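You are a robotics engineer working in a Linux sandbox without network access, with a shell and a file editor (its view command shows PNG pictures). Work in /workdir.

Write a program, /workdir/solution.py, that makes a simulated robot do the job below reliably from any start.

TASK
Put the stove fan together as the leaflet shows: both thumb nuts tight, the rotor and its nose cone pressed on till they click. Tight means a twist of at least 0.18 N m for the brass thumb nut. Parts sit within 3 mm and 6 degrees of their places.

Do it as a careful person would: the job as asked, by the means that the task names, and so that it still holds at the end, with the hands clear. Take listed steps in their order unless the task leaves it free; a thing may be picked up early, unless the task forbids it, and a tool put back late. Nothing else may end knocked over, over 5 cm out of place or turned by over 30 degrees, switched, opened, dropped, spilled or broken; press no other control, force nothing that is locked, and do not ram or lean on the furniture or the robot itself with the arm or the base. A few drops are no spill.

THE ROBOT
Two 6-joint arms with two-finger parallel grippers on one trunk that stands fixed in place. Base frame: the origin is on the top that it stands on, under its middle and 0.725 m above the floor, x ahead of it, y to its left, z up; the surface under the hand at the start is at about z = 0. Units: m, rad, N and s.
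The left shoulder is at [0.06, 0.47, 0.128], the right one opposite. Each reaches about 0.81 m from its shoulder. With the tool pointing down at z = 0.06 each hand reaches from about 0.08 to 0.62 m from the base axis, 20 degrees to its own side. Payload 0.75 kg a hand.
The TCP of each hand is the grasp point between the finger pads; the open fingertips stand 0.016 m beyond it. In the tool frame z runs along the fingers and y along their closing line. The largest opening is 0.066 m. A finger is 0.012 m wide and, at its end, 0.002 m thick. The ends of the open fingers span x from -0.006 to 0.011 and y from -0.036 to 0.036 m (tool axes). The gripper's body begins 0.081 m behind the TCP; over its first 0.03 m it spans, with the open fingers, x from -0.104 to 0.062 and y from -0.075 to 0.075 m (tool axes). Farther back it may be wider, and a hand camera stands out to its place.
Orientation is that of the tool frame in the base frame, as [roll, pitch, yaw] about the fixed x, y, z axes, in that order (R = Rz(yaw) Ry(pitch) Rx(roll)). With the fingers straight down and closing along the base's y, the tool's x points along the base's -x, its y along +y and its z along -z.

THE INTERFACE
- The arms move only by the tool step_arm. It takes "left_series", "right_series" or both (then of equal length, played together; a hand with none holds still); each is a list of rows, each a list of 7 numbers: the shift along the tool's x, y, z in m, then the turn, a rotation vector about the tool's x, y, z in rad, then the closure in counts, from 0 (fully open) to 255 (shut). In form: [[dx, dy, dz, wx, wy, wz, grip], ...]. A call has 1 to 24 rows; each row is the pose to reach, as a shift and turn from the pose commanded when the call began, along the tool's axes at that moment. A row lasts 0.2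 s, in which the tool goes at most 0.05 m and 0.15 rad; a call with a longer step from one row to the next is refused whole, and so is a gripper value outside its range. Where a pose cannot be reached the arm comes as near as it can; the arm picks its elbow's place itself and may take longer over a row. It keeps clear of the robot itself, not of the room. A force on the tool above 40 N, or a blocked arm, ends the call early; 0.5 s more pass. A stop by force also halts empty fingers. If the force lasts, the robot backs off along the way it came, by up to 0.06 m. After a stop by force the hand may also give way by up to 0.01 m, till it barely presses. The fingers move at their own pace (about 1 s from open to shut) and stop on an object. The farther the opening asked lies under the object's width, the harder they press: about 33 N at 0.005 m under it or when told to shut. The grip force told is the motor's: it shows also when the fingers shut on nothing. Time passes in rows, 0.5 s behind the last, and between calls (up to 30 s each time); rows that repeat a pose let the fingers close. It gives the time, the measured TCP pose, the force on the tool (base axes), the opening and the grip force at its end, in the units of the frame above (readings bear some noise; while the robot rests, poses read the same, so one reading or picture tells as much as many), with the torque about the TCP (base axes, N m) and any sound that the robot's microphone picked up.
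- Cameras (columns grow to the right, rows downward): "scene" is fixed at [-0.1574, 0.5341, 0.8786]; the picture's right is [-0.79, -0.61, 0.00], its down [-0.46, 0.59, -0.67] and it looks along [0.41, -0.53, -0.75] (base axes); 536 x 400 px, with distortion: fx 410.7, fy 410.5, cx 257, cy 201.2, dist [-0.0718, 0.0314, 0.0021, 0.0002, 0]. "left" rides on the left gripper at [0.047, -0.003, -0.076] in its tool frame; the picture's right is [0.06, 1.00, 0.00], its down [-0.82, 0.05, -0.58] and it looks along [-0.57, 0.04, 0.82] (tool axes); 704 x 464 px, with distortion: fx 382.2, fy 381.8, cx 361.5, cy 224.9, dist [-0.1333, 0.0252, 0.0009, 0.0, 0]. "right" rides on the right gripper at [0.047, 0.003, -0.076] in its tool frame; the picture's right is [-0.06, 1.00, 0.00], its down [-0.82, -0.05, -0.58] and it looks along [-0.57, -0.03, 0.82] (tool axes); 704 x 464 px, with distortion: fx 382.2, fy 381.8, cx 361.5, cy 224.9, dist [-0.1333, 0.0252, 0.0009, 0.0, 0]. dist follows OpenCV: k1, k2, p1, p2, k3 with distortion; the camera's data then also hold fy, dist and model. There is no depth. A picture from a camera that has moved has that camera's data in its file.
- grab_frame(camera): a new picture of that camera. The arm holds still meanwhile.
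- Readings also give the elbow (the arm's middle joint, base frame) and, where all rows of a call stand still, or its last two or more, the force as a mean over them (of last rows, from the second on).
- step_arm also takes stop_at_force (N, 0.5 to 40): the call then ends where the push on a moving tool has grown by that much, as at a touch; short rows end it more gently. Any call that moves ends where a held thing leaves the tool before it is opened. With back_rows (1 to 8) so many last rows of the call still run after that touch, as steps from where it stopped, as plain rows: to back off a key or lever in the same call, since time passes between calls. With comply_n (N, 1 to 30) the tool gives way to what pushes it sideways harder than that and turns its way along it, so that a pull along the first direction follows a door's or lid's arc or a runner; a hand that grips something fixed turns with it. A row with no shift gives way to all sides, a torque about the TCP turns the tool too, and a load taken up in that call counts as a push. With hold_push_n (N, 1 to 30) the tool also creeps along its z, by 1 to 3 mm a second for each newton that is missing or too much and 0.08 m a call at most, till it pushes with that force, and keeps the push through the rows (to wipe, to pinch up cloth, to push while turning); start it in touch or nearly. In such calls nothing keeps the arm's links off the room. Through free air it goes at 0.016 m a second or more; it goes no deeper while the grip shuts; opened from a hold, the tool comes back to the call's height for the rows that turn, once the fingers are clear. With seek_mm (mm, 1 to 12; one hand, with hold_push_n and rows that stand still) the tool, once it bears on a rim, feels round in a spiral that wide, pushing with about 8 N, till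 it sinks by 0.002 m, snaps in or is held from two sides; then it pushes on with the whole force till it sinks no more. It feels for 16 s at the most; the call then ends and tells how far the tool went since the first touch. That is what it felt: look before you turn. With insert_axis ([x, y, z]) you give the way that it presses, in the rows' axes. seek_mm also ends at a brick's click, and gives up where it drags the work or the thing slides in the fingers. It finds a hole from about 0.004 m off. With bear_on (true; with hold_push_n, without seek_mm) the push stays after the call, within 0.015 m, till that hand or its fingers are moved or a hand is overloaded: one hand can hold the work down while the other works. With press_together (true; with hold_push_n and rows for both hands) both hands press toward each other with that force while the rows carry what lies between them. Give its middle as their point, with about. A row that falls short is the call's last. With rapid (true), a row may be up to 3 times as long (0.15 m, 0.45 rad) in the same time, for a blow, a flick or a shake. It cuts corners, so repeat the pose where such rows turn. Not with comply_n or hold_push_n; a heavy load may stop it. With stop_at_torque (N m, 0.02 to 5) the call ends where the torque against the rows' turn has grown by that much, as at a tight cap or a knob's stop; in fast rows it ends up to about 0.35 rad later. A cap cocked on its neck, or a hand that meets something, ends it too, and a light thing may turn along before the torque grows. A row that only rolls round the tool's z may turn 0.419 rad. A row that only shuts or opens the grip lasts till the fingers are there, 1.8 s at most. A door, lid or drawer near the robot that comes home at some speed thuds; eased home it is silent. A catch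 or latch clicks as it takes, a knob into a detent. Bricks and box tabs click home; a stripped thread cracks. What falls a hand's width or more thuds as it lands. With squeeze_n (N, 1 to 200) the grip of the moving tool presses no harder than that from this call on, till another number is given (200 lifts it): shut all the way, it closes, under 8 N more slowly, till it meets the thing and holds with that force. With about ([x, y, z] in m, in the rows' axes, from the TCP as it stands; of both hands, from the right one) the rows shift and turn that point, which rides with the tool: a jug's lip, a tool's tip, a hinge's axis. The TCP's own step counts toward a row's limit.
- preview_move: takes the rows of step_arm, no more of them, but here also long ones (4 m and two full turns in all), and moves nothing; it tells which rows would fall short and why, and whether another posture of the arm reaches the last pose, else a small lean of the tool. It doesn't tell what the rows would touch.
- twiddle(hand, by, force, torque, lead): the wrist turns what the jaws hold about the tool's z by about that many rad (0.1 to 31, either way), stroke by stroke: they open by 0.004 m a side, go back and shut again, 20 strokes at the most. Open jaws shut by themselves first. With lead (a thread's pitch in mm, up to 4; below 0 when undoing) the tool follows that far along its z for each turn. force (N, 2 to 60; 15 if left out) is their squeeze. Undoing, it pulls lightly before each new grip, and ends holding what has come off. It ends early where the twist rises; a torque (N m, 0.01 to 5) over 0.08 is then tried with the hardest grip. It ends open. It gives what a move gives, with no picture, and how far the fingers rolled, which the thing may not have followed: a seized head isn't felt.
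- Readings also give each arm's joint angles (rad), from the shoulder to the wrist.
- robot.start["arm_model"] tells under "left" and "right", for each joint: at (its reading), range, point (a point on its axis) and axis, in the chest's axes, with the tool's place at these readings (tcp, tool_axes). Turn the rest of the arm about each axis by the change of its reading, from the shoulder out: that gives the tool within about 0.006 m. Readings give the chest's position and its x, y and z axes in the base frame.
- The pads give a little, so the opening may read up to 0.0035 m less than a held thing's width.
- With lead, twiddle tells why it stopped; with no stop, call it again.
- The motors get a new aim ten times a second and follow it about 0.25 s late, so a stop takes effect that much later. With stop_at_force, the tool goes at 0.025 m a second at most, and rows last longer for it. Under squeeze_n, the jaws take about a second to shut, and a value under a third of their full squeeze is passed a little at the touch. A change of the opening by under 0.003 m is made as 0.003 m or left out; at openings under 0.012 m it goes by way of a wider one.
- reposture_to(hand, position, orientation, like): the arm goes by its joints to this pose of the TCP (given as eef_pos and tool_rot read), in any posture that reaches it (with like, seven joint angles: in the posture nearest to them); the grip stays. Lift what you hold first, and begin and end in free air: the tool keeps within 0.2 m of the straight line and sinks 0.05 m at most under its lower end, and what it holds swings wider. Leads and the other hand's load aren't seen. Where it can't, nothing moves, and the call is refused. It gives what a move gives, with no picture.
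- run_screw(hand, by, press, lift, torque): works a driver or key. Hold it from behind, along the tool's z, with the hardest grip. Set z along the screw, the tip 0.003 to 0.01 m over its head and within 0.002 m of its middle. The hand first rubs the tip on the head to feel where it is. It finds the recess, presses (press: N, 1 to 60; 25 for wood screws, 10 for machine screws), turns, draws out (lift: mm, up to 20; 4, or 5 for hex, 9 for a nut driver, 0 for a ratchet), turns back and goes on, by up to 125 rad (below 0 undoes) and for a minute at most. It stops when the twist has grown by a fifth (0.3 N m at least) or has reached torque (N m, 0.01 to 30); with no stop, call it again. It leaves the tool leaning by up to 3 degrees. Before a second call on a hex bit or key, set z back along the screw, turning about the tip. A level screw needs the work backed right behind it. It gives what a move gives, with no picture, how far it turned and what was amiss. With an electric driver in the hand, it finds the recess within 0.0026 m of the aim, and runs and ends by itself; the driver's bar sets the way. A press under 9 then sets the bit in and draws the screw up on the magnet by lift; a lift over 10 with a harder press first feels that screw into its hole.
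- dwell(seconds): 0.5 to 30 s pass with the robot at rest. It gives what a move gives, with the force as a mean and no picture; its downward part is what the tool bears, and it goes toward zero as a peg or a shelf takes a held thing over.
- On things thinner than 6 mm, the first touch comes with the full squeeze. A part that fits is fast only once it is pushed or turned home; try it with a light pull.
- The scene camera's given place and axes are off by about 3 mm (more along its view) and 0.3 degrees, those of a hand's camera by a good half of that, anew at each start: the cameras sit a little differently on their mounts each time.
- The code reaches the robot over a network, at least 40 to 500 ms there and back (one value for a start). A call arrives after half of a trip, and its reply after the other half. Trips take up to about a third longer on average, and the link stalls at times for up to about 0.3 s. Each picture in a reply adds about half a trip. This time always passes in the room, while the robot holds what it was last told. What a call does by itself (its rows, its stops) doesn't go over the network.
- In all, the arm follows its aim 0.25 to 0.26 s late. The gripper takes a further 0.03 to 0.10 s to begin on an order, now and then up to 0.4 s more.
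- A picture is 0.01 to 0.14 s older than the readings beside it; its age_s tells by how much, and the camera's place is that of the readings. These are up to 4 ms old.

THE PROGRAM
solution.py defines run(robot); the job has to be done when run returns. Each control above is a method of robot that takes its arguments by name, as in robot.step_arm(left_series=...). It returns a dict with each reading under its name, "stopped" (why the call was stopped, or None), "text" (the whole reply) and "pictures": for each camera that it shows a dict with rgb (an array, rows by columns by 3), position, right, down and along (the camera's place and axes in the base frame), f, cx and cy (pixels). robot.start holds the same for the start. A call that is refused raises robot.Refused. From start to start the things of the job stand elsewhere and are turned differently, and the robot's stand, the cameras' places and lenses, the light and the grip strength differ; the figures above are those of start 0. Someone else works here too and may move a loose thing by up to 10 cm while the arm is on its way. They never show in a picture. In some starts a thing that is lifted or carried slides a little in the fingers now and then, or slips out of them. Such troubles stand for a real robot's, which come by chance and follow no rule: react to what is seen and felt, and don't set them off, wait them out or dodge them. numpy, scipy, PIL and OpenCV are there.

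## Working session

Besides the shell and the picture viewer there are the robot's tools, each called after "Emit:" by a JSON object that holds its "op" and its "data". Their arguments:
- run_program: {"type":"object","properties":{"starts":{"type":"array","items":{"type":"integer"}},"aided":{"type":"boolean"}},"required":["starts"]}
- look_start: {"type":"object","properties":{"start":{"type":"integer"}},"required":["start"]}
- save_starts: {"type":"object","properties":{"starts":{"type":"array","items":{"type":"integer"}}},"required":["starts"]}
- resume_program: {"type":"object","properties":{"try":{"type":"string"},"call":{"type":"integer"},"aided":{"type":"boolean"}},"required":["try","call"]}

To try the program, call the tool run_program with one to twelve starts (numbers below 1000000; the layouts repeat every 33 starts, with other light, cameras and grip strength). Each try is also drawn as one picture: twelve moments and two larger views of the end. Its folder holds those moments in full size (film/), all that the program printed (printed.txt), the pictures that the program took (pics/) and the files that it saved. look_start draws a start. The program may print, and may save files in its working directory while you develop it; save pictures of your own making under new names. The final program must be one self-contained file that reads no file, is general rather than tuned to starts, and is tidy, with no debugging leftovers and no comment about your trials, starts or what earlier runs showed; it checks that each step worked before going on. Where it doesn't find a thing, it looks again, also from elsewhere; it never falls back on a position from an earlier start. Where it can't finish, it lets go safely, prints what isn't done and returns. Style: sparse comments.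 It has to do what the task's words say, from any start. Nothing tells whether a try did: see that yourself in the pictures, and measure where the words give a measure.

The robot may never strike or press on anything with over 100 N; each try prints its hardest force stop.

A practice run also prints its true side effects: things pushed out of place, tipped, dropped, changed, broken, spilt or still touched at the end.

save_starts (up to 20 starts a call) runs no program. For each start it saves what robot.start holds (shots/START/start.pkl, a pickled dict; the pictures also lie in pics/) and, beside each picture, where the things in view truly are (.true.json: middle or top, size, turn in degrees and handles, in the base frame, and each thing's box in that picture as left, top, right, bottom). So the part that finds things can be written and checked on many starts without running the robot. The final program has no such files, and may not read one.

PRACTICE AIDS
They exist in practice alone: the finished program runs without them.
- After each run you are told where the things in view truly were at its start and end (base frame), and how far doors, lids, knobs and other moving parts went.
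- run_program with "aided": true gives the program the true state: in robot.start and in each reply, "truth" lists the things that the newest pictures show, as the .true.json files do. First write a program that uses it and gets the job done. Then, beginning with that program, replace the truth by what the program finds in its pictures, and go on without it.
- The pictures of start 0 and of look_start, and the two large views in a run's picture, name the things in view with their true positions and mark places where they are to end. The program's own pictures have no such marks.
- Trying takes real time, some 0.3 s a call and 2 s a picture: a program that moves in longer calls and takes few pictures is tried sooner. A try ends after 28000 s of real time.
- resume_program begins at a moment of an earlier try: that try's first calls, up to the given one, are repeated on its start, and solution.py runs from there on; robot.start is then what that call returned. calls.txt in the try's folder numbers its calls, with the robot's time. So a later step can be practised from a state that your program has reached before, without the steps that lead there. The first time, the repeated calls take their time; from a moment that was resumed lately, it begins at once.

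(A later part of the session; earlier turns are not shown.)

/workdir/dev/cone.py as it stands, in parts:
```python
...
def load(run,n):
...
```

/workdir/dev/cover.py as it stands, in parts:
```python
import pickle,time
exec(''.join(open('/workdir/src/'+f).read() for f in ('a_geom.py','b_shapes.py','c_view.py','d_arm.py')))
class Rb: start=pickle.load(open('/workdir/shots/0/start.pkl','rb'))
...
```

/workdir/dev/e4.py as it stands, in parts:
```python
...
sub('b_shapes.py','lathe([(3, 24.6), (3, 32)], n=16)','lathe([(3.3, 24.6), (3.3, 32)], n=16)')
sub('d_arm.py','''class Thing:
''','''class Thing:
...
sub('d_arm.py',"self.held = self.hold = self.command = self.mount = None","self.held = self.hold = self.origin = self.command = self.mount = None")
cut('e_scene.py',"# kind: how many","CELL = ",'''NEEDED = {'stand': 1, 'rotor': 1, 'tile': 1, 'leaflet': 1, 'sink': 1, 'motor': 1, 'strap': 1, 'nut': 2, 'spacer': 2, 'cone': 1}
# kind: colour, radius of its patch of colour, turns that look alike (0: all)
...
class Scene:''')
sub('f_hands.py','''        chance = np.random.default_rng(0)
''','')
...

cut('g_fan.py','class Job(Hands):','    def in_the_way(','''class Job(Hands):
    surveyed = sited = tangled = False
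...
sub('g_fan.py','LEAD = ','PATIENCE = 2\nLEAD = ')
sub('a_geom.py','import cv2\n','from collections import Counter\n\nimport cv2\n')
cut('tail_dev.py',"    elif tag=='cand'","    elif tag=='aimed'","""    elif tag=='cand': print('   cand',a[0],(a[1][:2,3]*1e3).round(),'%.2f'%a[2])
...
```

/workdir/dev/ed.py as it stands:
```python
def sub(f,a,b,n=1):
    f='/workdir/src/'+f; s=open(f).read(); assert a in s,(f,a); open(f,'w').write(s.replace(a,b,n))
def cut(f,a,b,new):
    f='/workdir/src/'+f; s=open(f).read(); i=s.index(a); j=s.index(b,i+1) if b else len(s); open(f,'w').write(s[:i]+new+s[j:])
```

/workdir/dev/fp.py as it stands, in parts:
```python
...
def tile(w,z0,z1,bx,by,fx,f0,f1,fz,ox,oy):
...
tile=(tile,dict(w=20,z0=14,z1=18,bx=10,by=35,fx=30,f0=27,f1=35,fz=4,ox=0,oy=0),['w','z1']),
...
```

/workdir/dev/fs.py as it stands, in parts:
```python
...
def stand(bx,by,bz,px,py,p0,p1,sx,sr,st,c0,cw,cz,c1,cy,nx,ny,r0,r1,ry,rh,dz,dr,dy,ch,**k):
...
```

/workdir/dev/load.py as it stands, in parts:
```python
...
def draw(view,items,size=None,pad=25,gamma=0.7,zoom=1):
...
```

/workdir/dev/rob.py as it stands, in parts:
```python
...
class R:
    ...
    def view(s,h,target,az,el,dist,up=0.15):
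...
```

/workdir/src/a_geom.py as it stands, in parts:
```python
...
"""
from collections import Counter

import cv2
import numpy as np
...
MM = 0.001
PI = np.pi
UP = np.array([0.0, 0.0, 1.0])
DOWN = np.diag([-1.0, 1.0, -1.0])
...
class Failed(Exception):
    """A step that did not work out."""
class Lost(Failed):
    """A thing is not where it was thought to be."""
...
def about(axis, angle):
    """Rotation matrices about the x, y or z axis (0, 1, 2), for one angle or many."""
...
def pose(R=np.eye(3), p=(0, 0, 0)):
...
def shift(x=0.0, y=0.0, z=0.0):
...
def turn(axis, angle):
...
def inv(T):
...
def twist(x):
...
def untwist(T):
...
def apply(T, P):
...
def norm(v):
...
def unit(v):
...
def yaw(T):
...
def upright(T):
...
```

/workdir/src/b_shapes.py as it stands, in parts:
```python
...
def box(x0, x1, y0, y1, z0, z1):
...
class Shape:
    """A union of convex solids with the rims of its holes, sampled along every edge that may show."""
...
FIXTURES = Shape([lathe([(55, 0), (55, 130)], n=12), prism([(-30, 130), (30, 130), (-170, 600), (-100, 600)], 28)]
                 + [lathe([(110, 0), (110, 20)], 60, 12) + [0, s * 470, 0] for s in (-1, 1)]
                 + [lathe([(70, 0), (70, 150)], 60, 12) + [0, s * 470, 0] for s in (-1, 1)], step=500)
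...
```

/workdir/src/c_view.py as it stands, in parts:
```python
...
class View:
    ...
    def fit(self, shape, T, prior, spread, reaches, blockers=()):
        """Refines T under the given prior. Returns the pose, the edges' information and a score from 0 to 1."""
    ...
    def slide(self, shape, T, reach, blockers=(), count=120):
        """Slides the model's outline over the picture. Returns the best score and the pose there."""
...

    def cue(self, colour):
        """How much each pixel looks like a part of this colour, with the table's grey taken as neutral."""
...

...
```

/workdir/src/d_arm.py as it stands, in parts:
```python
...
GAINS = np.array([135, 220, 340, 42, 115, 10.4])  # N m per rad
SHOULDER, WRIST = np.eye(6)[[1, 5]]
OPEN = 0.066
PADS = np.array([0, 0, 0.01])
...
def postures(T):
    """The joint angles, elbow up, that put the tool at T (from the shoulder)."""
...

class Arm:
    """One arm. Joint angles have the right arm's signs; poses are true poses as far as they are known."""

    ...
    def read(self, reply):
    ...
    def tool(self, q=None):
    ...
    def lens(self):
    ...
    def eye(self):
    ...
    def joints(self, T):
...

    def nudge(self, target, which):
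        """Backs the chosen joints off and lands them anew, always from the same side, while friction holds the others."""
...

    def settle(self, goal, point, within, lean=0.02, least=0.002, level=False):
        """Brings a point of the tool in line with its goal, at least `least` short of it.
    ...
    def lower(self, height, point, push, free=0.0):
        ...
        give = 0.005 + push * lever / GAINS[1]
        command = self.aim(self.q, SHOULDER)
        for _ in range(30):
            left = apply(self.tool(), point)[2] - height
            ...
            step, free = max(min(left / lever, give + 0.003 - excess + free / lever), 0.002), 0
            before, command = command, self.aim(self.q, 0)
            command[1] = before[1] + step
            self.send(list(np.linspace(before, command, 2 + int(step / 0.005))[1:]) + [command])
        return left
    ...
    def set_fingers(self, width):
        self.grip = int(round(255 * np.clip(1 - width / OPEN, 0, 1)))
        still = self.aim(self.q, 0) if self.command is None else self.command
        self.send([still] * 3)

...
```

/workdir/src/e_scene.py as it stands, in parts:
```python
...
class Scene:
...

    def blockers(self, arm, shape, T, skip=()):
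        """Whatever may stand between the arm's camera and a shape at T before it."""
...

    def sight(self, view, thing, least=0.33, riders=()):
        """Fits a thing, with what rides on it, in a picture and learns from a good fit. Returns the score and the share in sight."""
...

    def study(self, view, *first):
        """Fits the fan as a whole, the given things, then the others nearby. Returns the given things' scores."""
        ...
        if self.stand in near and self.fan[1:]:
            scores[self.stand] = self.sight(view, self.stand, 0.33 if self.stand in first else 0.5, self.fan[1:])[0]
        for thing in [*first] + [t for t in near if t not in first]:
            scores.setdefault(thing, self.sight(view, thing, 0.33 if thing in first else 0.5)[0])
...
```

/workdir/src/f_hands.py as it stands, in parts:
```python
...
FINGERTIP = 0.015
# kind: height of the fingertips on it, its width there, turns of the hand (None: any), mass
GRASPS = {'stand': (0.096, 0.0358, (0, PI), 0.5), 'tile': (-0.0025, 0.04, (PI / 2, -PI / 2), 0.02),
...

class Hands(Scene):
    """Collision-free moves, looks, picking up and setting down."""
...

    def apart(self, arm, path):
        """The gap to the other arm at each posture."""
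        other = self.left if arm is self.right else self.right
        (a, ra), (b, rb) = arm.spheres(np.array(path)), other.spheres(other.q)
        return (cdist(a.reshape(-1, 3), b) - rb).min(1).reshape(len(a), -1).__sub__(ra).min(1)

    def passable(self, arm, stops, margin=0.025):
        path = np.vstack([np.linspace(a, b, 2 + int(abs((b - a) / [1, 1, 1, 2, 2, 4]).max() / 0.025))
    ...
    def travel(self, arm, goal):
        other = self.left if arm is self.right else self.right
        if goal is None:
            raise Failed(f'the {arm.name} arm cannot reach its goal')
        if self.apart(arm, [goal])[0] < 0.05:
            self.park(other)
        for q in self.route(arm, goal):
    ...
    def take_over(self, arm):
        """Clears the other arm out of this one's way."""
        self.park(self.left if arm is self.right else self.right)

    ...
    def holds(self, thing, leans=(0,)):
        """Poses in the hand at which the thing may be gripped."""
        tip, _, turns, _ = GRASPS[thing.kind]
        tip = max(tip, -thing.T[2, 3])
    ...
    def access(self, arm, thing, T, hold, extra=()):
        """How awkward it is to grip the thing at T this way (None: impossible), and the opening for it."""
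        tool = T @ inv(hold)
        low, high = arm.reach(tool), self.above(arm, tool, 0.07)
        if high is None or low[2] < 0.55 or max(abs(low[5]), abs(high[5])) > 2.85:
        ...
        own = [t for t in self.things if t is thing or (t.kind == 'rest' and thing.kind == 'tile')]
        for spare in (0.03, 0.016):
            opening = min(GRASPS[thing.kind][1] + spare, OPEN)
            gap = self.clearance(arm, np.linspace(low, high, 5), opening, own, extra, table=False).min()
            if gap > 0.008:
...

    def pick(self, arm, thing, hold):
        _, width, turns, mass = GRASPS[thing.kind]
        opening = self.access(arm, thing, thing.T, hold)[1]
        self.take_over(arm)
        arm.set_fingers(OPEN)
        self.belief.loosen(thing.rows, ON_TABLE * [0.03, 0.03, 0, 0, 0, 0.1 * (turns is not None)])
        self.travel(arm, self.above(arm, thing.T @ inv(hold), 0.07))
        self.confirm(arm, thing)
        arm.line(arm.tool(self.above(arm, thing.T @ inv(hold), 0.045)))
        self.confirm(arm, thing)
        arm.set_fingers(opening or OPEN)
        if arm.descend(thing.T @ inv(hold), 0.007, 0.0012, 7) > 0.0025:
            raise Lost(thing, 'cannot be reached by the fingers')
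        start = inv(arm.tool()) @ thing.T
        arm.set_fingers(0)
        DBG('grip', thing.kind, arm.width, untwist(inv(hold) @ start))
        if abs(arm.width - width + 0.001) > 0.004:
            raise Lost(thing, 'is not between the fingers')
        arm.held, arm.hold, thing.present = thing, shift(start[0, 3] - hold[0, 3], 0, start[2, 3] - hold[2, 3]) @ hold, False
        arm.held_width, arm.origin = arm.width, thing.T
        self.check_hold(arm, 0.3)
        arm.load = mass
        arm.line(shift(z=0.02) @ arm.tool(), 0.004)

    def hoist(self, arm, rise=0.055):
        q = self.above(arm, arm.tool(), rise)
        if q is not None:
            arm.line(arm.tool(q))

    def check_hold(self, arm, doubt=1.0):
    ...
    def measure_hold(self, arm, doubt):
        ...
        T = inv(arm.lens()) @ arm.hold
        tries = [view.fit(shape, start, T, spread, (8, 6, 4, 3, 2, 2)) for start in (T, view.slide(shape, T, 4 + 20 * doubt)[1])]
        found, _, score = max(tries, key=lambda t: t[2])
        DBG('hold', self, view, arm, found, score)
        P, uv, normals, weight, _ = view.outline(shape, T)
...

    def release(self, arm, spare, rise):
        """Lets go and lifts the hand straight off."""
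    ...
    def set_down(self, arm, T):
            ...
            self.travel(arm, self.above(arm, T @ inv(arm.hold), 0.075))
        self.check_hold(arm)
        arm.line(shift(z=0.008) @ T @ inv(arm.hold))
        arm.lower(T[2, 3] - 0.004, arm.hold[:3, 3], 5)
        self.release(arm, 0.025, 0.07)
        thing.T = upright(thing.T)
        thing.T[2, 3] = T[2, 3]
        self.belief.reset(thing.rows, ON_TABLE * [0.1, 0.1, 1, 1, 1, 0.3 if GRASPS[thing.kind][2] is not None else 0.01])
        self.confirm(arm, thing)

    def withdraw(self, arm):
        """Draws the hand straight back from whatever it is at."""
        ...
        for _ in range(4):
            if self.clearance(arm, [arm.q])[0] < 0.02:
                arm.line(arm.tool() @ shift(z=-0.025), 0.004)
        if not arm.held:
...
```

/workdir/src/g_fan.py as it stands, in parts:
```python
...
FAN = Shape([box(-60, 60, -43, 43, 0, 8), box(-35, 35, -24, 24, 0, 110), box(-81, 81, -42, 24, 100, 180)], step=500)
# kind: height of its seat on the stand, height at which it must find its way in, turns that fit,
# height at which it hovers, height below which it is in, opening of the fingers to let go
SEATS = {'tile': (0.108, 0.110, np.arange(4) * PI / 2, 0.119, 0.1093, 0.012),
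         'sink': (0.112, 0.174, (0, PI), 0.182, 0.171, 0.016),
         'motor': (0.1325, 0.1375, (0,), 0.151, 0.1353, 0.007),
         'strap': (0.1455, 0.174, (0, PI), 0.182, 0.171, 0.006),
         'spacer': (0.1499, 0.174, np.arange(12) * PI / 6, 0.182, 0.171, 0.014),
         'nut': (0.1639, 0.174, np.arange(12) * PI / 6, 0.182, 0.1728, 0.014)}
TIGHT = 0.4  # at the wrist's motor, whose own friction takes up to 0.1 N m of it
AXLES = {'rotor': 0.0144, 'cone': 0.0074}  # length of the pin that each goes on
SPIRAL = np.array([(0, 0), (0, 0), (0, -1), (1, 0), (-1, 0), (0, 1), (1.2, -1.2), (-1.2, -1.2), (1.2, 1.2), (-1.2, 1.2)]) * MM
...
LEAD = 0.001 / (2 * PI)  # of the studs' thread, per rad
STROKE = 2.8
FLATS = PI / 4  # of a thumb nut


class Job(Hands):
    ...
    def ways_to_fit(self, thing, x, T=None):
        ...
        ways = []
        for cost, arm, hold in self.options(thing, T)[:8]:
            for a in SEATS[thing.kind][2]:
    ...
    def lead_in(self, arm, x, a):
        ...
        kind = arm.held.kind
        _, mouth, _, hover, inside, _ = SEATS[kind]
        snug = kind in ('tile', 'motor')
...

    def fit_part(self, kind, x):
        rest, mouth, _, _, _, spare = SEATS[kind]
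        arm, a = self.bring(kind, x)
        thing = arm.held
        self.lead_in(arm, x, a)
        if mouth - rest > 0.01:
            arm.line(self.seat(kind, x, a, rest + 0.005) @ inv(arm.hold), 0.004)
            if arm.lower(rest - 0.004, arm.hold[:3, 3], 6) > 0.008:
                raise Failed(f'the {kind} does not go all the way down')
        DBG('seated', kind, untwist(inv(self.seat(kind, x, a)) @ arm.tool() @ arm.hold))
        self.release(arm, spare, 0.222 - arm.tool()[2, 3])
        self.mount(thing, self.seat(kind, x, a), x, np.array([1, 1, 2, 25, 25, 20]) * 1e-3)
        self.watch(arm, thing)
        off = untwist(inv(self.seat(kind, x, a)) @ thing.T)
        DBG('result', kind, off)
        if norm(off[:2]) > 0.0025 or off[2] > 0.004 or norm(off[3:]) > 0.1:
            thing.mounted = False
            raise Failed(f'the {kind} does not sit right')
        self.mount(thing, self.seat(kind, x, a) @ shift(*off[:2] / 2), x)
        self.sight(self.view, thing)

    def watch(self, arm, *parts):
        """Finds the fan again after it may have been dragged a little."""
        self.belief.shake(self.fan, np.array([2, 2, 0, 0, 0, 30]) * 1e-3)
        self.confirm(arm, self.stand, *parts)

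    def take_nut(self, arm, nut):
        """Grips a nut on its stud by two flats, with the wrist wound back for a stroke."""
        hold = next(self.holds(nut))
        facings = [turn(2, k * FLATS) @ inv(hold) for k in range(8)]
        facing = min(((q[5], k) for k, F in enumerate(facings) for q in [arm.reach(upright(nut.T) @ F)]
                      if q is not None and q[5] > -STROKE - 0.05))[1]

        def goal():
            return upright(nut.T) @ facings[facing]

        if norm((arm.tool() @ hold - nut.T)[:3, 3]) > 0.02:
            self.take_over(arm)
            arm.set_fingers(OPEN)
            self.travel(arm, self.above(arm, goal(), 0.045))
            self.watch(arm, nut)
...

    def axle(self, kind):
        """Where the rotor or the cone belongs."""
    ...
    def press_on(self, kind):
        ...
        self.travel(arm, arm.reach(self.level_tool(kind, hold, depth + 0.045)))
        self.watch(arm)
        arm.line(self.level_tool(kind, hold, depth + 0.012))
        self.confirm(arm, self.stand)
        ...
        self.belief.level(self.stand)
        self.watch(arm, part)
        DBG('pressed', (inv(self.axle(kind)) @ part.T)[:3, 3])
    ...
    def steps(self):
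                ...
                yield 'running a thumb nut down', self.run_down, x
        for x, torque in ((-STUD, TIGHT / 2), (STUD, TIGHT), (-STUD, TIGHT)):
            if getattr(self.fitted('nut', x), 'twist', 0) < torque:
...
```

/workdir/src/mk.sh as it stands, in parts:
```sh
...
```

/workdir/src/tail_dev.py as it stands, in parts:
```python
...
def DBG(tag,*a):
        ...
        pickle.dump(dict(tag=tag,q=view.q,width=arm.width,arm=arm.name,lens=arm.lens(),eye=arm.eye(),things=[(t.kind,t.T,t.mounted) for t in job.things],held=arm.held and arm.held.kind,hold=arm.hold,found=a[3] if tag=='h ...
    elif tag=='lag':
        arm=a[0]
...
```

```bash
cd /workdir/dev; python3 - <<'E'
from ed import sub,cut
# --- arm
cut('d_arm.py',"    def nudge(self","    def settle(",'''    def still(self):
        return self.aim(self.q, 0) if self.command is None else self.command

    def nudge(self, target, which):
        """Backs the chosen joints off and lands them anew, always from the same side."""
        way, goal = np.array([1, -1, -1, 1, 1, 1]), target - self.trim
        rows = ([self.aim(goal - way * 0.016, -way)] * 2
                + [self.aim(goal - way * back, way) for back in (0.012, 0.008, 0.004, 0, 0)] + [self.aim(goal, 0)])
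        self.send([np.where(which, row, self.still()) for row in rows])
        self.trim = self.trim + 0.4 * which * np.clip(self.q - target, -0.01, 0.01)

''')
sub('d_arm.py',"        command = self.aim(self.q, SHOULDER)\n        for _ in range(30):","        command = np.where(SHOULDER, self.aim(self.q, SHOULDER), self.still())\n        for _ in range(30):")
sub('d_arm.py',"""            before, command = command, self.aim(self.q, 0)
            command[1] = before[1] + step
""","""            before, command = command, command + step * SHOULDER
""")
sub('d_arm.py',"""        still = self.aim(self.q, 0) if self.command is None else self.command
        self.send([still] * 3)""","""        self.send([self.still()] * 3)""")
sub('d_arm.py',"class Arm:",'''@cache
def finger_shape(width):
    """Both fingers, this many mm apart, in the tool frame."""
    return Shape([np.vstack([box(-4, 8, s * width / 2, s * (width / 2 + 3), 15, 16),
                             box(-32, 32, s * width / 2, s * (width / 2 + 28), -60, -59)]) for s in (-1, 1)], step=500)


class Arm:''')
sub('a_geom.py',"from collections import Counter\n","from collections import Counter\nfrom functools import cache\n")
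# --- view
sub('c_view.py',"    def cue(self",'''    def locate(self, shape, T, spread, reach, blockers=()):
        """Fits a shape that may lie up to `reach` pixels from T. Returns the pose and the score."""
        starts = T, self.slide(shape, T, reach, blockers)[1]
        return max((self.fit(shape, start, T, spread, (8, 6, 4, 3, 2, 2), blockers)[::2] for start in starts), key=lambda f: f[1])

    def cue(self''')
# --- scene
cut('e_scene.py',"    def blockers(self","    def sight(",'''    def other(self, arm):
        return self.left if arm is self.right else self.right

    def blockers(self, arm, shape, T, skip=()):
        """Whatever may stand between the arm's camera and a shape at T before it."""
        other = self.other(arm)
        solids = [(t.shape, t.T) for t in self.things if t not in skip] + [(FIXTURES, np.eye(4))]
        solids += [(a.held.shape, a.tool() @ a.hold) for a in self.arms if a.held and a.held not in skip]
        if other.tool()[2, 3] < 0.245:
            solids.append((finger_shape(round(other.width / MM)), other.tool()))
        sight = apply(arm.eye(), apply(T, shape.middle) * np.linspace(0, 1, 30)[:, None])
        return [(s, inv(arm.eye()) @ P) for s, P in solids if s.distance(apply(inv(P), sight)).min() < shape.size]

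''')
sub('e_scene.py',"    def study(self",'''    def sight_fan(self, view):
        """Fits the fan as a whole. Where it fits poorly, it may have been turned. Returns the score."""
        fan = self.fan
        score = self.sight(view, self.stand, 0.5, fan[1:])[0]
        if score > 0.5:
            return score
        before, tries = self.belief.save(), []
        for angle in [None, *np.arange(-0.9, 0.91, 0.1)]:
            if angle is not None:
                move = self.stand.T @ turn(2, angle) @ inv(self.stand.T)
                for thing in fan:
                    thing.T = move @ thing.T
                self.belief.shake(fan, ON_TABLE * [0.4, 0.4, 0, 0, 0, 0.3])
            score = self.sight(view, self.stand, 0.33, fan[1:])[0]
            tries.append((score + 0.1 * (angle is None), score, self.belief.save()))
            self.belief.restore(before)
        _, score, best = max(tries, key=lambda t: t[0])
        DBG('refind', tries[0][1], score)
        if score > 0.33:
            self.belief.restore(best)
        return score

    def study(self''')
sub('e_scene.py',"""            scores[self.stand] = self.sight(view, self.stand, 0.33 if self.stand in first else 0.5, self.fan[1:])[0]
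""","""            scores[self.stand] = self.sight_fan(view) if self.stand in first else self.sight(view, self.stand, 0.5, self.fan[1:])[0]
""")
# --- hands
cut('f_hands.py',"    def apart(self","    def passable",'''    def apart(self, arm, path, postures=None):
        """The gap, at each posture of the path, to the other arm as it stands or in any of the given postures."""
        other = self.other(arm)
        (a, ra), (b, rb) = arm.spheres(np.array(path)), other.spheres(np.array(postures or [other.q]))
        gaps = cdist(a.reshape(-1, 3), b.reshape(-1, 3)) - np.tile(rb, len(b))
        return (gaps.min(1).reshape(len(a), -1) - ra).min(1)

''')
sub('f_hands.py',"""        other = self.left if arm is self.right else self.right
        if goal is None:""","""        if goal is None:""")
sub('f_hands.py',"""[0] < 0.05:
            self.park(other)""","""[0] < 0.02:
            self.take_over(arm)""")
sub('f_hands.py',"self.park(self.left if arm is self.right else self.right)","self.park(self.other(arm))")
sub('f_hands.py',"""        tries = [view.fit(shape, start, T, spread, (8, 6, 4, 3, 2, 2)) for start in (T, view.slide(shape, T, 4 + 20 * doubt)[1])]
        found, _, score = max(tries, key=lambda t: t[2])
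""","""        found, score = view.locate(shape, T, spread, 4 + 20 * doubt)
""")
sub('f_hands.py',"    def release(self",'''    def post_witness(self, arm, target, postures):
        """Brings the other hand's camera to see a point of the fan from the side, clear of these postures of the arm."""
        witness = self.other(arm)
        for pitch, swing, roll, distance in product((0.1, 0.25, 0.4), (0.3, 0, 0.6), (0, 0.8, -0.8, 1.5, -1.5), (0.17, 0.2)):
            T = pose(about(2, -witness.side * (PI / 2 - swing)) @ about(1, PI / 2 + pitch) @ about(2, PI + roll))
            T[:3, 3] = target - apply(T @ witness.lens(), distance * np.array([0, -0.3, 0.95]))
            q = witness.reach(T)
            if q is not None and self.clearance(witness, [q])[0] > 0.025 and self.apart(witness, [q], postures)[0] > 0.03:
                DBG('witness', pitch, swing, roll, distance)
                witness.set_fingers(OPEN)
                self.travel(witness, q)
                return self.confirm(witness, self.stand)
        raise Failed('there is no place to watch the fan from')

    def cross_check(self, arm):
        """Looks with both cameras and takes the held part to be where their lines of sight meet."""
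        witness, shape = self.other(arm), arm.held.shape
        self.look(arm, self.stand)
        self.look(witness, self.stand)
        part = arm.tool() @ arm.hold
        T, spread = inv(witness.eye()) @ part, np.diag([1.5, 1.5, 1.5, 12, 12, 12]) ** 2 * 1e-6
        found, score = self.view.locate(shape, T, spread, 9, self.blockers(witness, shape, T, [arm.held]))
        own, seen = apply(part, shape.middle), apply(witness.eye() @ found, shape.middle)
        A, B = (np.eye(3) - np.outer(ray, ray) for ray in unit(np.array([own - arm.eye()[:3, 3], seen - witness.eye()[:3, 3]])))
        change = np.linalg.solve(A + B, B @ (seen - own))
        DBG('cross', self, self.view, arm, found, score, change)
        if score > 0.35:
            arm.hold = inv(arm.tool()) @ shift(*change) @ part

    def release(self''')
sub('a_geom.py',"from functools import cache\n","from functools import cache\nfrom itertools import product\n")
E
sed -n '/^def DBG/,/elif tag==.lag/p' ../src/tail_dev.py | head -3
```

```text
def DBG(tag,*a):
    n=REC.n
    if tag in('study','hold'):
```

```bash
cd /workdir/dev; python3 - <<'E'
from ed import sub,cut
cut('f_hands.py',"# kind: height of the fingertips","class Hands",'''# kind: height of the fingertips on it, its width there, turns of the hand (None: any), mass, room for the fingers on the fan
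GRASPS = {'stand': (0.096, 0.0358, (0, PI), 0.5, 0), 'tile': (-0.0025, 0.04, (PI / 2, -PI / 2), 0.02, 0.012),
          'sink': (0.010, 0.04, (0, PI), 0.15, 0.016), 'motor': (0.016, 0.028, (PI / 2, -PI / 2), 0.05, 0.007),
          'strap': (0.008, 0.0357, (PI / 2, -PI / 2), 0.02, 0.006), 'spacer': (0.004, 0.015, None, 0.01, 0.014),
          'nut': (0.0075, 0.0255, None, 0.03, 0.014), 'rotor': (0.013, 0.024, np.arange(3) * 2 * PI / 3, 0.03, 0.02),
          'cone': (0.002, 0.022, None, 0.01, 0.02)}


''')
sub('f_hands.py',"tip, _, turns, _ = GRASPS[thing.kind]","tip, _, turns, *_ = GRASPS[thing.kind]")
sub('f_hands.py',"        tool = T @ inv(hold)\n        low, high","        tool, on_fan = upright(T) @ inv(hold), T[2, 3] > 0.1\n        low, high")
sub('f_hands.py',"""        for spare in (0.03, 0.016):
""","""        for spare in GRASPS[thing.kind][4:] if on_fan else (0.03, 0.016):
""")
sub('f_hands.py',"opening, own, extra, table=False)","opening, own + (self.fan if on_fan else []), extra, table=False)")
cut('f_hands.py',"    def pick(self","    def hoist",'''    def pick(self, arm, thing, hold):
        _, width, turns, mass, _ = GRASPS[thing.kind]
        opening = self.access(arm, thing, thing.T, hold)[1]

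        def goal():
            return upright(thing.T) @ inv(hold)

        self.take_over(arm)
        arm.set_fingers(OPEN)
        self.belief.loosen(thing.rows, ON_TABLE * [0.03, 0.03, 0, 0, 0, 0.1 * (turns is not None)])
        self.travel(arm, self.above(arm, goal(), 0.07))
        self.confirm(arm, thing)
        arm.line(arm.tool(self.above(arm, goal(), 0.045)))
        self.confirm(arm, thing)
        arm.set_fingers(opening or OPEN)
        if arm.descend(goal(), 0.007, 0.0012, 7) > 0.0025:
            raise Lost(thing, 'cannot be reached by the fingers')
        off = untwist(inv(arm.tool()) @ thing.T @ inv(hold))
        arm.set_fingers(0)
        DBG('grip', thing.kind, arm.width, off)
        if abs(arm.width - width + 0.001) > 0.004:
            raise Lost(thing, 'is not between the fingers')
        arm.held, arm.hold, thing.present = thing, twist(off * [1, 0, 1, 0, 1, 0]) @ hold, False
        arm.held_width, arm.origin = arm.width, thing.T
        self.check_hold(arm, 0.3)
        arm.load = mass
        arm.line(shift(z=0.02) @ arm.tool(), 0.004)

''')
cut('g_fan.py',"# kind: height of its seat","AXLES =",'''# kind: height of its seat on the stand, height at which it must find its way in, turns that fit,
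# height at which it hovers, height below which it is in
SEATS = {'tile': (0.108, 0.110, np.arange(4) * PI / 2, 0.119, 0.1091),
         'sink': (0.112, 0.174, (0, PI), 0.182, 0.171),
         'motor': (0.1325, 0.1375, (0,), 0.151, 0.1345),
         'strap': (0.1455, 0.174, (0, PI), 0.182, 0.171),
         'spacer': (0.1499, 0.174, np.arange(12) * PI / 6, 0.182, 0.171),
         'nut': (0.1639, 0.174, np.arange(12) * PI / 6, 0.182, 0.172)}
TIGHT = 0.36  # at the wrist's motor, whose own friction takes up to 0.1 N m of it
''')
sub('g_fan.py',"""        self.check_hold(arm)
        return arm, a
""","""        self.check_hold(arm)
        self.attend(arm, kind, self.seat(kind, x, a) @ inv(arm.hold))
        return arm, a

    def attend(self, arm, kind, tool):
        \"\"\"Has the other hand watch while this one works on a part, down to this pose of the tool.\"\"\"
        q = arm.joints(tool)
        rolled = [np.where(WRIST, roll, q) for roll in np.linspace(-STROKE, STROKE, 12) if kind == 'nut']
        self.post_witness(arm, self.seat(kind, 0, 0)[:3, 3] + ((SEATS[kind][3] - SEATS[kind][0]) / 2 + 0.01) * UP, [arm.q, q] + rolled)
""")
sub('g_fan.py',"_, mouth, _, hover, inside, _ = SEATS[kind]","_, mouth, _, hover, inside = SEATS[kind]")
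sub('g_fan.py',"""            self.look(arm, self.stand)
            arm.settle(""","""            self.cross_check(arm)
            arm.settle(""")
sub('g_fan.py',"""            self.look(arm, self.stand)
            DBG('in',""","""            self.cross_check(arm)
            DBG('in',""")
cut('g_fan.py',"    def fit_part(self","    def axle(",'''    def fit_part(self, kind, x):
        rest, mouth = SEATS[kind][:2]
        arm, a = self.bring(kind, x)
        thing = arm.held
        self.lead_in(arm, x, a)
        if mouth - rest > 0.01:
            arm.line(self.seat(kind, x, a, rest + 0.005) @ inv(arm.hold), 0.004)
            if arm.lower(rest - 0.004, arm.hold[:3, 3], 6) > 0.008:
                raise Failed(f'the {kind} does not go all the way down')
        DBG('seated', kind, untwist(inv(self.seat(kind, x, a)) @ arm.tool() @ arm.hold))
        self.release(arm, GRASPS[kind][4], 0.222 - arm.tool()[2, 3])
        self.mount(thing, self.seat(kind, x, a), x, np.array([1, 1, 1.5, 40, 40, 20]) * 1e-3)
        self.watch([self.other(arm), arm], thing)
        off = untwist(inv(self.seat(kind, x, a)) @ thing.T)
        DBG('result', kind, off)
        if norm(off[:2]) > 0.0025 or off[2] > 0.0025 or norm(off[3:]) > 0.08:
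            thing.mounted = False
            raise Failed(f'the {kind} does not sit right')
        self.mount(thing, self.seat(kind, x, a) @ shift(*off[:2] / 2), x)
        self.sight(self.view, thing)

    def watch(self, arms, *parts):
        """Finds the fan again after it may have been dragged a little. The last arm has to see the parts, too."""
        self.belief.shake(self.fan, np.array([2, 2, 0, 0, 0, 30]) * 1e-3)
        for arm in arms[:-1]:
            self.look(arm, self.stand, *parts)
        self.confirm(arms[-1], self.stand, *parts)

    def take_nut(self, nut):
        """Grips a nut on its stud by two flats, with the wrist wound back for a stroke."""
        arm, hold = self.right, next(self.holds(nut))
        facings = [turn(2, k * FLATS) @ inv(hold) for k in range(8)]
        facing = min(((q[5], k) for k, F in enumerate(facings) for q in [arm.reach(upright(nut.T) @ F)]
                      if q is not None and q[5] > -STROKE - 0.05))[1]

        def goal():
            return upright(nut.T) @ facings[facing]

        if norm((arm.tool() @ hold - nut.T)[:3, 3]) > 0.02:
            arm.set_fingers(OPEN)
            self.travel(arm, self.above(arm, goal(), 0.045))
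            self.watch([arm], nut)
            self.attend(arm, 'nut', goal())
            arm.set_fingers(0.042)
            arm.line(arm.tool(arm.hover(goal(), PADS, 0.007)))
        else:
            arm.roll(arm.reach(goal())[5] - arm.q[5])
        self.watch(self.arms, nut)
        arm.descend(goal(), 0.007, 0.0008, 3)
        DBG('regrip', untwist(inv(goal()) @ arm.tool()), nut.T[2, 3] - SEATS['nut'][0], self.stand.T[:2, 3], yaw(self.stand.T))
        arm.set_fingers(0)
        if abs(arm.width - GRASPS['nut'][1] + 0.001) > 0.004:
            raise Failed('the nut is not between the fingers')

    def let_nut_go(self, nut, turned):
        """Opens and lifts the fingers a little, and notes where the nut's flats now are. Returns the way it has left."""
        arm, hold = self.right, next(self.holds(nut))
        nut.T = pose(about(2, yaw(arm.tool() @ hold)), nut.T[:3, 3] - LEAD * turned * UP)
        self.belief.loosen(nut.rows, np.array([0.1, 0.1, 0.3, 1, 1, 0]) * 1e-3)
        arm.relax()
        arm.set_fingers(0.042)
        arm.line(arm.tool(arm.hover(nut.T @ inv(hold), PADS, 0.007)))
        self.watch([self.left])
        return nut.T[2, 3] - SEATS['nut'][0]

    def run_down(self, x):
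        """Starts a nut on its stud and turns it down to just over its spacer, so that the sink stays level."""
        arm, nut = self.right, self.fitted('nut', x)
        if nut:
            self.take_nut(nut)
        else:
            self.lead_in(arm, x, self.bring('nut', x)[1])
            nut, arm.held, arm.load = arm.held, None, 0.0
            self.mount(nut, self.seat('nut', x, 0, (arm.tool() @ arm.hold)[2, 3]), x, PLAY * [1, 1, 7, 5, 5, 0.1])
        for _ in range(14):
            start = arm.q[5]
            arm.send([arm.pressing(-1.0 * UP)] * 2)
            snug = arm.roll(np.clip((nut.T[2, 3] - SEATS['nut'][0] - SLACK) / LEAD, 0.1, STROKE - start), 0.3, stop_at_torque=0.12)
            DBG('stroke', arm.q[5] - start, snug, np.array(arm.reply[arm.name + '_ft_torque']), arm.width)
            if self.let_nut_go(nut, arm.q[5] - start) < SLACK + (0.001 if snug else 0.0004):
                nut.run_down = True
                return self.hoist(arm, 0.045)
            self.take_nut(nut)
        raise Failed('a thumb nut does not run down')

    def tighten(self, x, torque):
        """Turns a nut, holding the fan down by it, until the wrist bears this torque."""
        arm, nut, push = self.right, self.fitted('nut', x), 18
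        for _ in range(6):
            self.take_nut(nut)
            start, heading, borne = arm.q[5], yaw(self.stand.T), [0, 0]
            arm.send([arm.pressing(-push * UP)] * 3)
            while min(borne[-2:]) < torque and arm.q[5] < STROKE - 0.3:
                arm.roll(0.025 if len(borne) < 4 or borne[-1] >= torque else np.interp(borne[-1], [0.1, 0.15, 0.3], [0.3, 0.15, 0.08]), 0.06)
                borne.append(arm.reply['right_ft_torque'][2])
                DBG('wring', arm.q[5] - start, borne[-1], GAINS[5] * (arm.command[5] - arm.q[5]), arm.reply[arm.name + '_force'][2] / 1e3, arm.width)
                if borne[-1] > 0.2 and len(borne) % 2:
                    self.watch([self.left])
                    if abs(yaw(self.stand.T) - heading) > 0.08:
                        push = min(push + 5, 30)
                        break
            left = self.let_nut_go(nut, arm.q[5] - start)
            DBG('tight', left, self.stand.T[:2, 3], yaw(self.stand.T))
            if min(borne[-2:]) >= torque and left < 0.002:
                nut.twist = torque
                return self.hoist(arm, 0.045)
        raise Failed('a thumb nut does not come tight')

''')
sub('g_fan.py',"STROKE = 2.8\n","STROKE = 2.8\nSLACK = 0.0013  # left under a nut that is run down\n")
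sub('g_fan.py',"((-STUD, TIGHT / 2), (STUD, TIGHT), (-STUD, TIGHT))","((-STUD, 0.15), (STUD, TIGHT), (-STUD, TIGHT))")
sub('g_fan.py',"        self.watch(arm)\n        arm.line(self.level_tool","        self.watch([arm])\n        arm.line(self.level_tool")
sub('g_fan.py',"self.watch(arm, part)","self.watch([arm], part)")
sub('g_fan.py',"        for cost, arm, hold in self.options(thing, T)[:8]:","        for cost, arm, hold in self.options(thing, T, [self.right] if thing.kind == 'nut' else None)[:8]:")
sub('tail_dev.py',"    elif tag=='lag':","""    elif tag=='cross':
        job,view,arm,found,score,change=a; back=inv(view.arm.eye())
        items=[(arm.held.shape,found),(finger_shape(round(arm.width/MM)),back@arm.tool())]+[(t.shape,back@t.T) for t in job.fan]
        cv2.imwrite('dbg/%04d.jpg'%n,draw(view,items)); print(n,'cross %.2f'%score,change*1e3)
    elif tag=='lag':""")
E
grep -n "watch(" ../src/g_fan.py; sh ../src/mk.sh tail_dev.py; export OMP_NUM_THREADS=1 OPENBLAS_NUM_THREADS=1; cat > t7.py <<'E'
exec(open('/workdir/dev/load.py').read())
import types
m=types.ModuleType('solution'); m.__dict__.update(globals())
class U(pickle.Unpickler):
    def find_class(s,mod,name): return globals()[name] if name in globals() and not mod.startswith('numpy') else super().find_class(mod,name)
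def ck(p): return U(open('/workdir/runs/'+p+'.pkl','rb')).load()[0]
if __name__=='__main__' and len(sys.argv)>1:
  def DBG(*a): print(*a,end=' ')
  job=ck(sys.argv[1])
  job.travel=lambda arm,q: print(q.round(2)); job.confirm=lambda *a:None
  for arm in job.arms: arm.set_fingers=lambda w:None
  for kind,x,turns in (('tile',0,(PI/2,-PI/2)),('sink',0,(0,PI)),('motor',0,(PI/2,-PI/2)),('spacer',STUD,(0,PI)),('spacer',-STUD,(0,)),('nut',STUD,(0,)),('nut',-STUD,(0,))):
    for arm in job.arms:
      for a in turns:
        tool=job.seat(kind,x,0)@shift(z=GRASPS[kind][0]+0.015)@turn(2,a+(PI/2 if kind=='tile' else 0))@pose(DOWN)
        q=arm.reach(tool)
        if q is None or (kind=='nut' and arm is job.left): continue
        q0=arm.q; arm.q=q; print(kind,arm.name,round(a,1),end=' ')
        try: job.attend(arm,kind,tool)
        except Failed as e: print(e)
        arm.q=q0
E
python3 t7.py 025_start5/ck0065
```

```text
145:        self.watch([self.other(arm), arm], thing)
154:    def watch(self, arms, *parts):
174:            self.watch([arm], nut)
180:        self.watch(self.arms, nut)
195:        self.watch([self.left])
230:                    self.watch([self.left])
323:        self.watch([arm])
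354:        self.watch([arm], part)
tile left 1.6 witness 0.1 0.3 0.8 0.2 [ 1.2 -0.   2.7 -0.  -1.  -2.3]
tile left -1.6 witness 0.1 0.3 0.8 0.2 [ 1.2 -0.   2.7 -0.  -1.  -2.3]
tile right 1.6 witness 0.1 0.3 0.8 0.2 [-1.4 -0.1  2.7 -0.1 -1.1 -2.2]
tile right -1.6 witness 0.1 0.3 0.8 0.2 [-1.4 -0.1  2.7 -0.1 -1.1 -2.2]
sink left 0 witness 0.1 0 0 0.2 [ 0.8 -0.1  2.6 -0.9 -1.  -2.6]
sink left 3.1 witness 0.1 0 0 0.2 [ 0.8 -0.1  2.6 -0.9 -1.  -2.6]
sink right 0 witness 0.1 0 0 0.2 [-0.9 -0.1  2.6  0.9 -1.   2.7]
sink right 3.1 witness 0.1 0 0 0.2 [-0.9 -0.1  2.6  0.9 -1.   2.7]
motor right 1.6 witness 0.1 0.3 0 0.17 [-0.9  0.7  1.4  0.8 -0.6  2.5]
motor right -1.6 witness 0.1 0.3 0 0.17 [-0.9  0.7  1.4  0.8 -0.6  2.5]
spacer left 0 witness 0.1 0.3 0.8 0.17 [ 1.3 -0.1  2.6  0.  -0.7 -2.3]
spacer left 3.1 witness 0.1 0.3 0.8 0.17 [ 1.3 -0.1  2.6  0.  -0.7 -2.3]
spacer right 0 witness 0.1 0.3 0.8 0.2 [-1.4 -0.3  2.7 -0.1 -0.8 -2.2]
spacer right 3.1 witness 0.1 0.3 0.8 0.2 [-1.4 -0.3  2.7 -0.1 -0.8 -2.2]
spacer left 0 witness 0.1 0.3 -0.8 0.2 [ 1.3 -0.2  2.6  0.1 -0.7  2.3]
spacer right 0 witness 0.1 0.3 0.8 0.2 [-1.4 -0.3  2.7 -0.1 -0.8 -2.2]
nut right 0 witness 0.1 0.3 0.8 0.2 [-1.4 -0.3  2.7 -0.1 -0.7 -2.2]
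nut right 0 witness 0.1 0.3 -1.5 0.2 [-1.3 -0.3  2.7  0.  -0.8  1.7]
```

Emit:
{"op": "run_program", "data": {"starts": [1,2,3,5]}}

```text
start 1: the program ran to its end; ended at 696 s after 458 calls; force stops 0; side effects: none; picture: runs/026_start1/film.png
truly, at the start (base frame, m): stove fan stand middle [0.174, 0.022, 0.087], turned 133.0 degrees; thermoelectric tile middle [0.263, 0.341, 0.016], turned -90.0 degrees; finned heat sink middle [0.148, 0.18, 0.028], turned 177.0 degrees; fan motor middle [0.301, 0.242, 0.014], turned -120.0 degrees; motor strap middle [0.37, 0.31, 0.009], turned 12.0 degrees; steel spacer middle [0.408, -0.021, 0.007], turned -61.0 degrees; steel spacer middle [0.252, -0.191, 0.007], turned 150.0 degrees; brass thumb nut middle [0.39, 0.064, 0.008], turned 14.0 degrees; brass thumb nut middle [0.121, -0.237, 0.008], turned -26.0 degrees; three-vaned rotor middle [0.505, -0.251, 0.016], turned -14.0 degrees; nose cone middle [0.15, -0.096, 0.01], turned -118.0 degrees; leaflet middle [0.562, 0.2, 0.118], turned -91.0 degrees; tile rest middle [0.263, 0.341, 0.007], turned -90.0 degrees
truly, at the end (base frame, m): stove fan stand middle [0.183, 0.021, 0.087], turned -1.0 degrees; thermoelectric tile middle [0.184, 0.021, 0.11], turned -91.0 degrees; finned heat sink middle [0.184, 0.021, 0.14], turned 179.0 degrees; fan motor middle [0.184, 0.008, 0.147], turned -1.0 degrees; motor strap middle [0.184, 0.021, 0.155], turned -1.0 degrees; steel spacer middle [0.148, 0.023, 0.157], turned -91.0 degrees; steel spacer middle [0.22, 0.021, 0.157], turned 110.0 degrees; brass thumb nut middle [0.39, 0.064, 0.008], turned 14.0 degrees; brass thumb nut middle [0.121, -0.237, 0.008], turned -26.0 degrees; three-vaned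 rotor middle [0.505, -0.251, 0.016], turned -14.0 degrees; nose cone middle [0.15, -0.096, 0.01], turned -118.0 degrees; fountain cover middle [0.245, -0.57, 0.013], turned -90.0 degrees; tile rest middle [0.263, 0.341, 0.007], turned -90.0 degrees; new fountain filter middle [0.06, -0.65, 0.014], turned -90.0 degrees; leaflet middle [0.389, -0.82, 0.096], turned -90.0 degrees; cat fountain basin middle [0.13, -0.82, 0.054], turned -90.0 degrees
Trouble while fitting the motor: no free way for the left arm
Trouble while running a thumb nut down: no way to move the nut
Trouble while running a thumb nut down: no way to move the nut
Trouble while running a thumb nut down: no way to move the nut
END ['running a thumb nut down', 'tightening a thumb nut']

start 2: the program ran to its end; ended at 2283 s after 1123 calls; force stops 0; side effects: none; picture: runs/026_start2/film.png
truly, at the start (base frame, m): stove fan stand middle [0.218, 0.003, 0.087], turned 73.0 degrees; thermoelectric tile middle [0.242, 0.316, 0.016], turned -81.0 degrees; finned heat sink middle [0.362, 0.047, 0.028], turned -58.0 degrees; fan motor middle [0.27, 0.175, 0.014], turned -86.0 degrees; motor strap middle [0.405, 0.255, 0.009], turned 111.0 degrees; steel spacer middle [0.144, 0.268, 0.007], turned 53.0 degrees; steel spacer middle [0.401, -0.112, 0.007], turned 60.0 degrees; brass thumb nut middle [0.445, -0.124, 0.008], turned 36.0 degrees; brass thumb nut middle [0.495, -0.17, 0.008], turned -8.0 degrees; three-vaned rotor middle [0.35, -0.274, 0.016], turned 92.0 degrees; nose cone middle [0.203, -0.384, 0.01], turned 125.0 degrees; leaflet middle [0.569, 0.184, 0.118], turned -89.0 degrees; tile rest middle [0.242, 0.316, 0.007], turned -81.0 degrees
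truly, at the end (base frame, m): stove fan stand middle [0.252, -0.016, 0.031], turned -40.0 degrees; thermoelectric tile middle [0.266, 0.001, 0.028], turned 49.0 degrees; finned heat sink middle [0.286, 0.023, 0.024], turned -40.0 degrees; motor strap middle [0.295, 0.034, 0.02], turned -40.0 degrees; steel spacer middle [0.269, 0.059, 0.02], turned -55.0 degrees; brass thumb nut middle [0.333, 0.024, 0.019], turned 150.0 degrees; brass thumb nut middle [0.278, 0.071, 0.019], turned -66.0 degrees; three-vaned rotor middle [0.303, 0.024, 0.065], turned -144.0 degrees; nose cone middle [0.196, -0.389, 0.01], turned 130.0 degrees; fountain cover middle [0.245, -0.62, 0.013], turned -90.0 degrees; tile rest middle [0.242, 0.316, 0.007], turned -81.0 degrees
Trouble while pressing the cone on: the cone does not click
Trouble while pressing the cone on: the stand is not where it was
Trouble while finding the stand: the stand is nowhere to be seen
Trouble while finding the stand: the stand is nowhere to be seen
Trouble while finding the stand: the stand is nowhere to be seen
END ['finding the stand', 'finding the rotor']

start 3: the program ran to its end; ended at 1194 s after 781 calls; force stops 0; side effects: none; picture: runs/026_start3/film.png
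truly, at the start (base frame, m): stove fan stand middle [0.206, -0.263, 0.087], turned -13.0 degrees; thermoelectric tile middle [0.189, 0.21, 0.016], turned -66.0 degrees; finned heat sink middle [0.253, 0.027, 0.028], turned -171.0 degrees; fan motor middle [0.279, 0.104, 0.014], turned -119.0 degrees; motor strap middle [0.378, 0.125, 0.009], turned -87.0 degrees; steel spacer middle [0.376, 0.269, 0.007], turned 64.0 degrees; steel spacer middle [0.43, -0.056, 0.007], turned -54.0 degrees; brass thumb nut middle [0.192, -0.369, 0.008], turned -73.0 degrees; brass thumb nut middle [0.339, -0.102, 0.008], turned 121.0 degrees; three-vaned rotor middle [0.473, -0.325, 0.016], turned -91.0 degrees; nose cone middle [0.282, -0.172, 0.01], turned 120.0 degrees; leaflet middle [0.569, 0.18, 0.118], turned -90.0 degrees; fountain cover middle [0.245, -0.62, 0.013], turned -90.0 degrees; tile rest middle [0.189, 0.21, 0.007], turned -66.0 degrees
truly, at the end (base frame, m): stove fan stand middle [0.199, -0.018, 0.087], turned -25.0 degrees; thermoelectric tile middle [0.198, -0.019, 0.111], turned 65.0 degrees; finned heat sink middle [0.199, -0.017, 0.141], turned -25.0 degrees; fan motor middle [0.193, -0.029, 0.149], turned -25.0 degrees; motor strap middle [0.198, -0.017, 0.156], turned 155.0 degrees; steel spacer middle [0.166, -0.002, 0.158], turned 67.0 degrees; steel spacer middle [0.231, -0.033, 0.158], turned -107.0 degrees; brass thumb nut middle [0.231, -0.033, 0.173], turned -145.0 degrees; brass thumb nut middle [0.166, -0.003, 0.173], turned 179.0 degrees; three-vaned rotor middle [0.473, -0.325, 0.016], turned -91.0 degrees; nose cone middle [0.282, -0.172, 0.01], turned 120.0 degrees; fountain cover middle [0.245, -0.62, 0.013], turned -90.0 degrees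; tile rest middle [0.189, 0.209, 0.007], turned -66.0 degrees; new fountain filter middle [0.06, -0.7, 0.014], turned -90.0 degrees
Trouble while tightening a thumb nut: there is no place to watch the fan from
Trouble while tightening a thumb nut: there is no place to watch the fan from
Trouble while tightening a thumb nut: there is no place to watch the fan from
END ['tightening a thumb nut', 'pressing the rotor on']

start 5: the program ran to its end; ended at 1705 s after 1097 calls; force stops 0; side effects: none; picture: runs/026_start5/film.png
truly, at the start (base frame, m): stove fan stand middle [0.298, -0.03, 0.087], turned 51.0 degrees; thermoelectric tile middle [0.231, 0.149, 0.016], turned -105.0 degrees; finned heat sink middle [0.444, -0.196, 0.028], turned -164.0 degrees; fan motor middle [0.367, 0.102, 0.014], turned -86.0 degrees; motor strap middle [0.366, 0.276, 0.009], turned 178.0 degrees; steel spacer middle [0.285, 0.354, 0.007], turned -45.0 degrees; steel spacer middle [0.298, 0.098, 0.007], turned -104.0 degrees; brass thumb nut middle [0.424, -0.314, 0.008], turned -98.0 degrees; brass thumb nut middle [0.24, -0.152, 0.008], turned -85.0 degrees; three-vaned rotor middle [0.252, -0.264, 0.016], turned 10.0 degrees; nose cone middle [0.413, -0.433, 0.01], turned 42.0 degrees; tile rest middle [0.231, 0.149, 0.007], turned -105.0 degrees; leaflet middle [0.557, 0.109, 0.118], turned -88.0 degrees
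truly, at the end (base frame, m): stove fan stand middle [0.198, -0.007, 0.087], turned -12.0 degrees; thermoelectric tile middle [0.199, -0.007, 0.11], turned -102.0 degrees; finned heat sink middle [0.198, -0.008, 0.14], turned 168.0 degrees; fan motor middle [0.195, -0.021, 0.147], turned -12.0 degrees; motor strap middle [0.198, -0.008, 0.155], turned 168.0 degrees; steel spacer middle [0.234, -0.015, 0.157], turned -24.0 degrees; steel spacer middle [0.163, -0.001, 0.157], turned -170.0 degrees; brass thumb nut middle [0.233, -0.014, 0.172], turned -115.0 degrees; brass thumb nut middle [0.163, 0.0, 0.172], turned -87.0 degrees; three-vaned rotor middle [0.18, -0.048, 0.137], turned 169.0 degrees; nose cone middle [0.402, -0.434, 0.01], turned 41.0 degrees; fountain cover middle [0.245, -0.67, 0.013], turned -90.0 degrees; tile rest middle [0.231, 0.15, 0.007], turned -106.0 degrees
Trouble while fitting the spacer: the spacer slipped out of the fingers
Trouble while pressing the cone on: row 1 steps farther than a row can; nothing moved
Trouble while pressing the cone on: row 1 steps farther than a row can; nothing moved
Trouble while pressing the cone on: row 1 steps farther than a row can; nothing moved
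END ['pressing the cone on']
```

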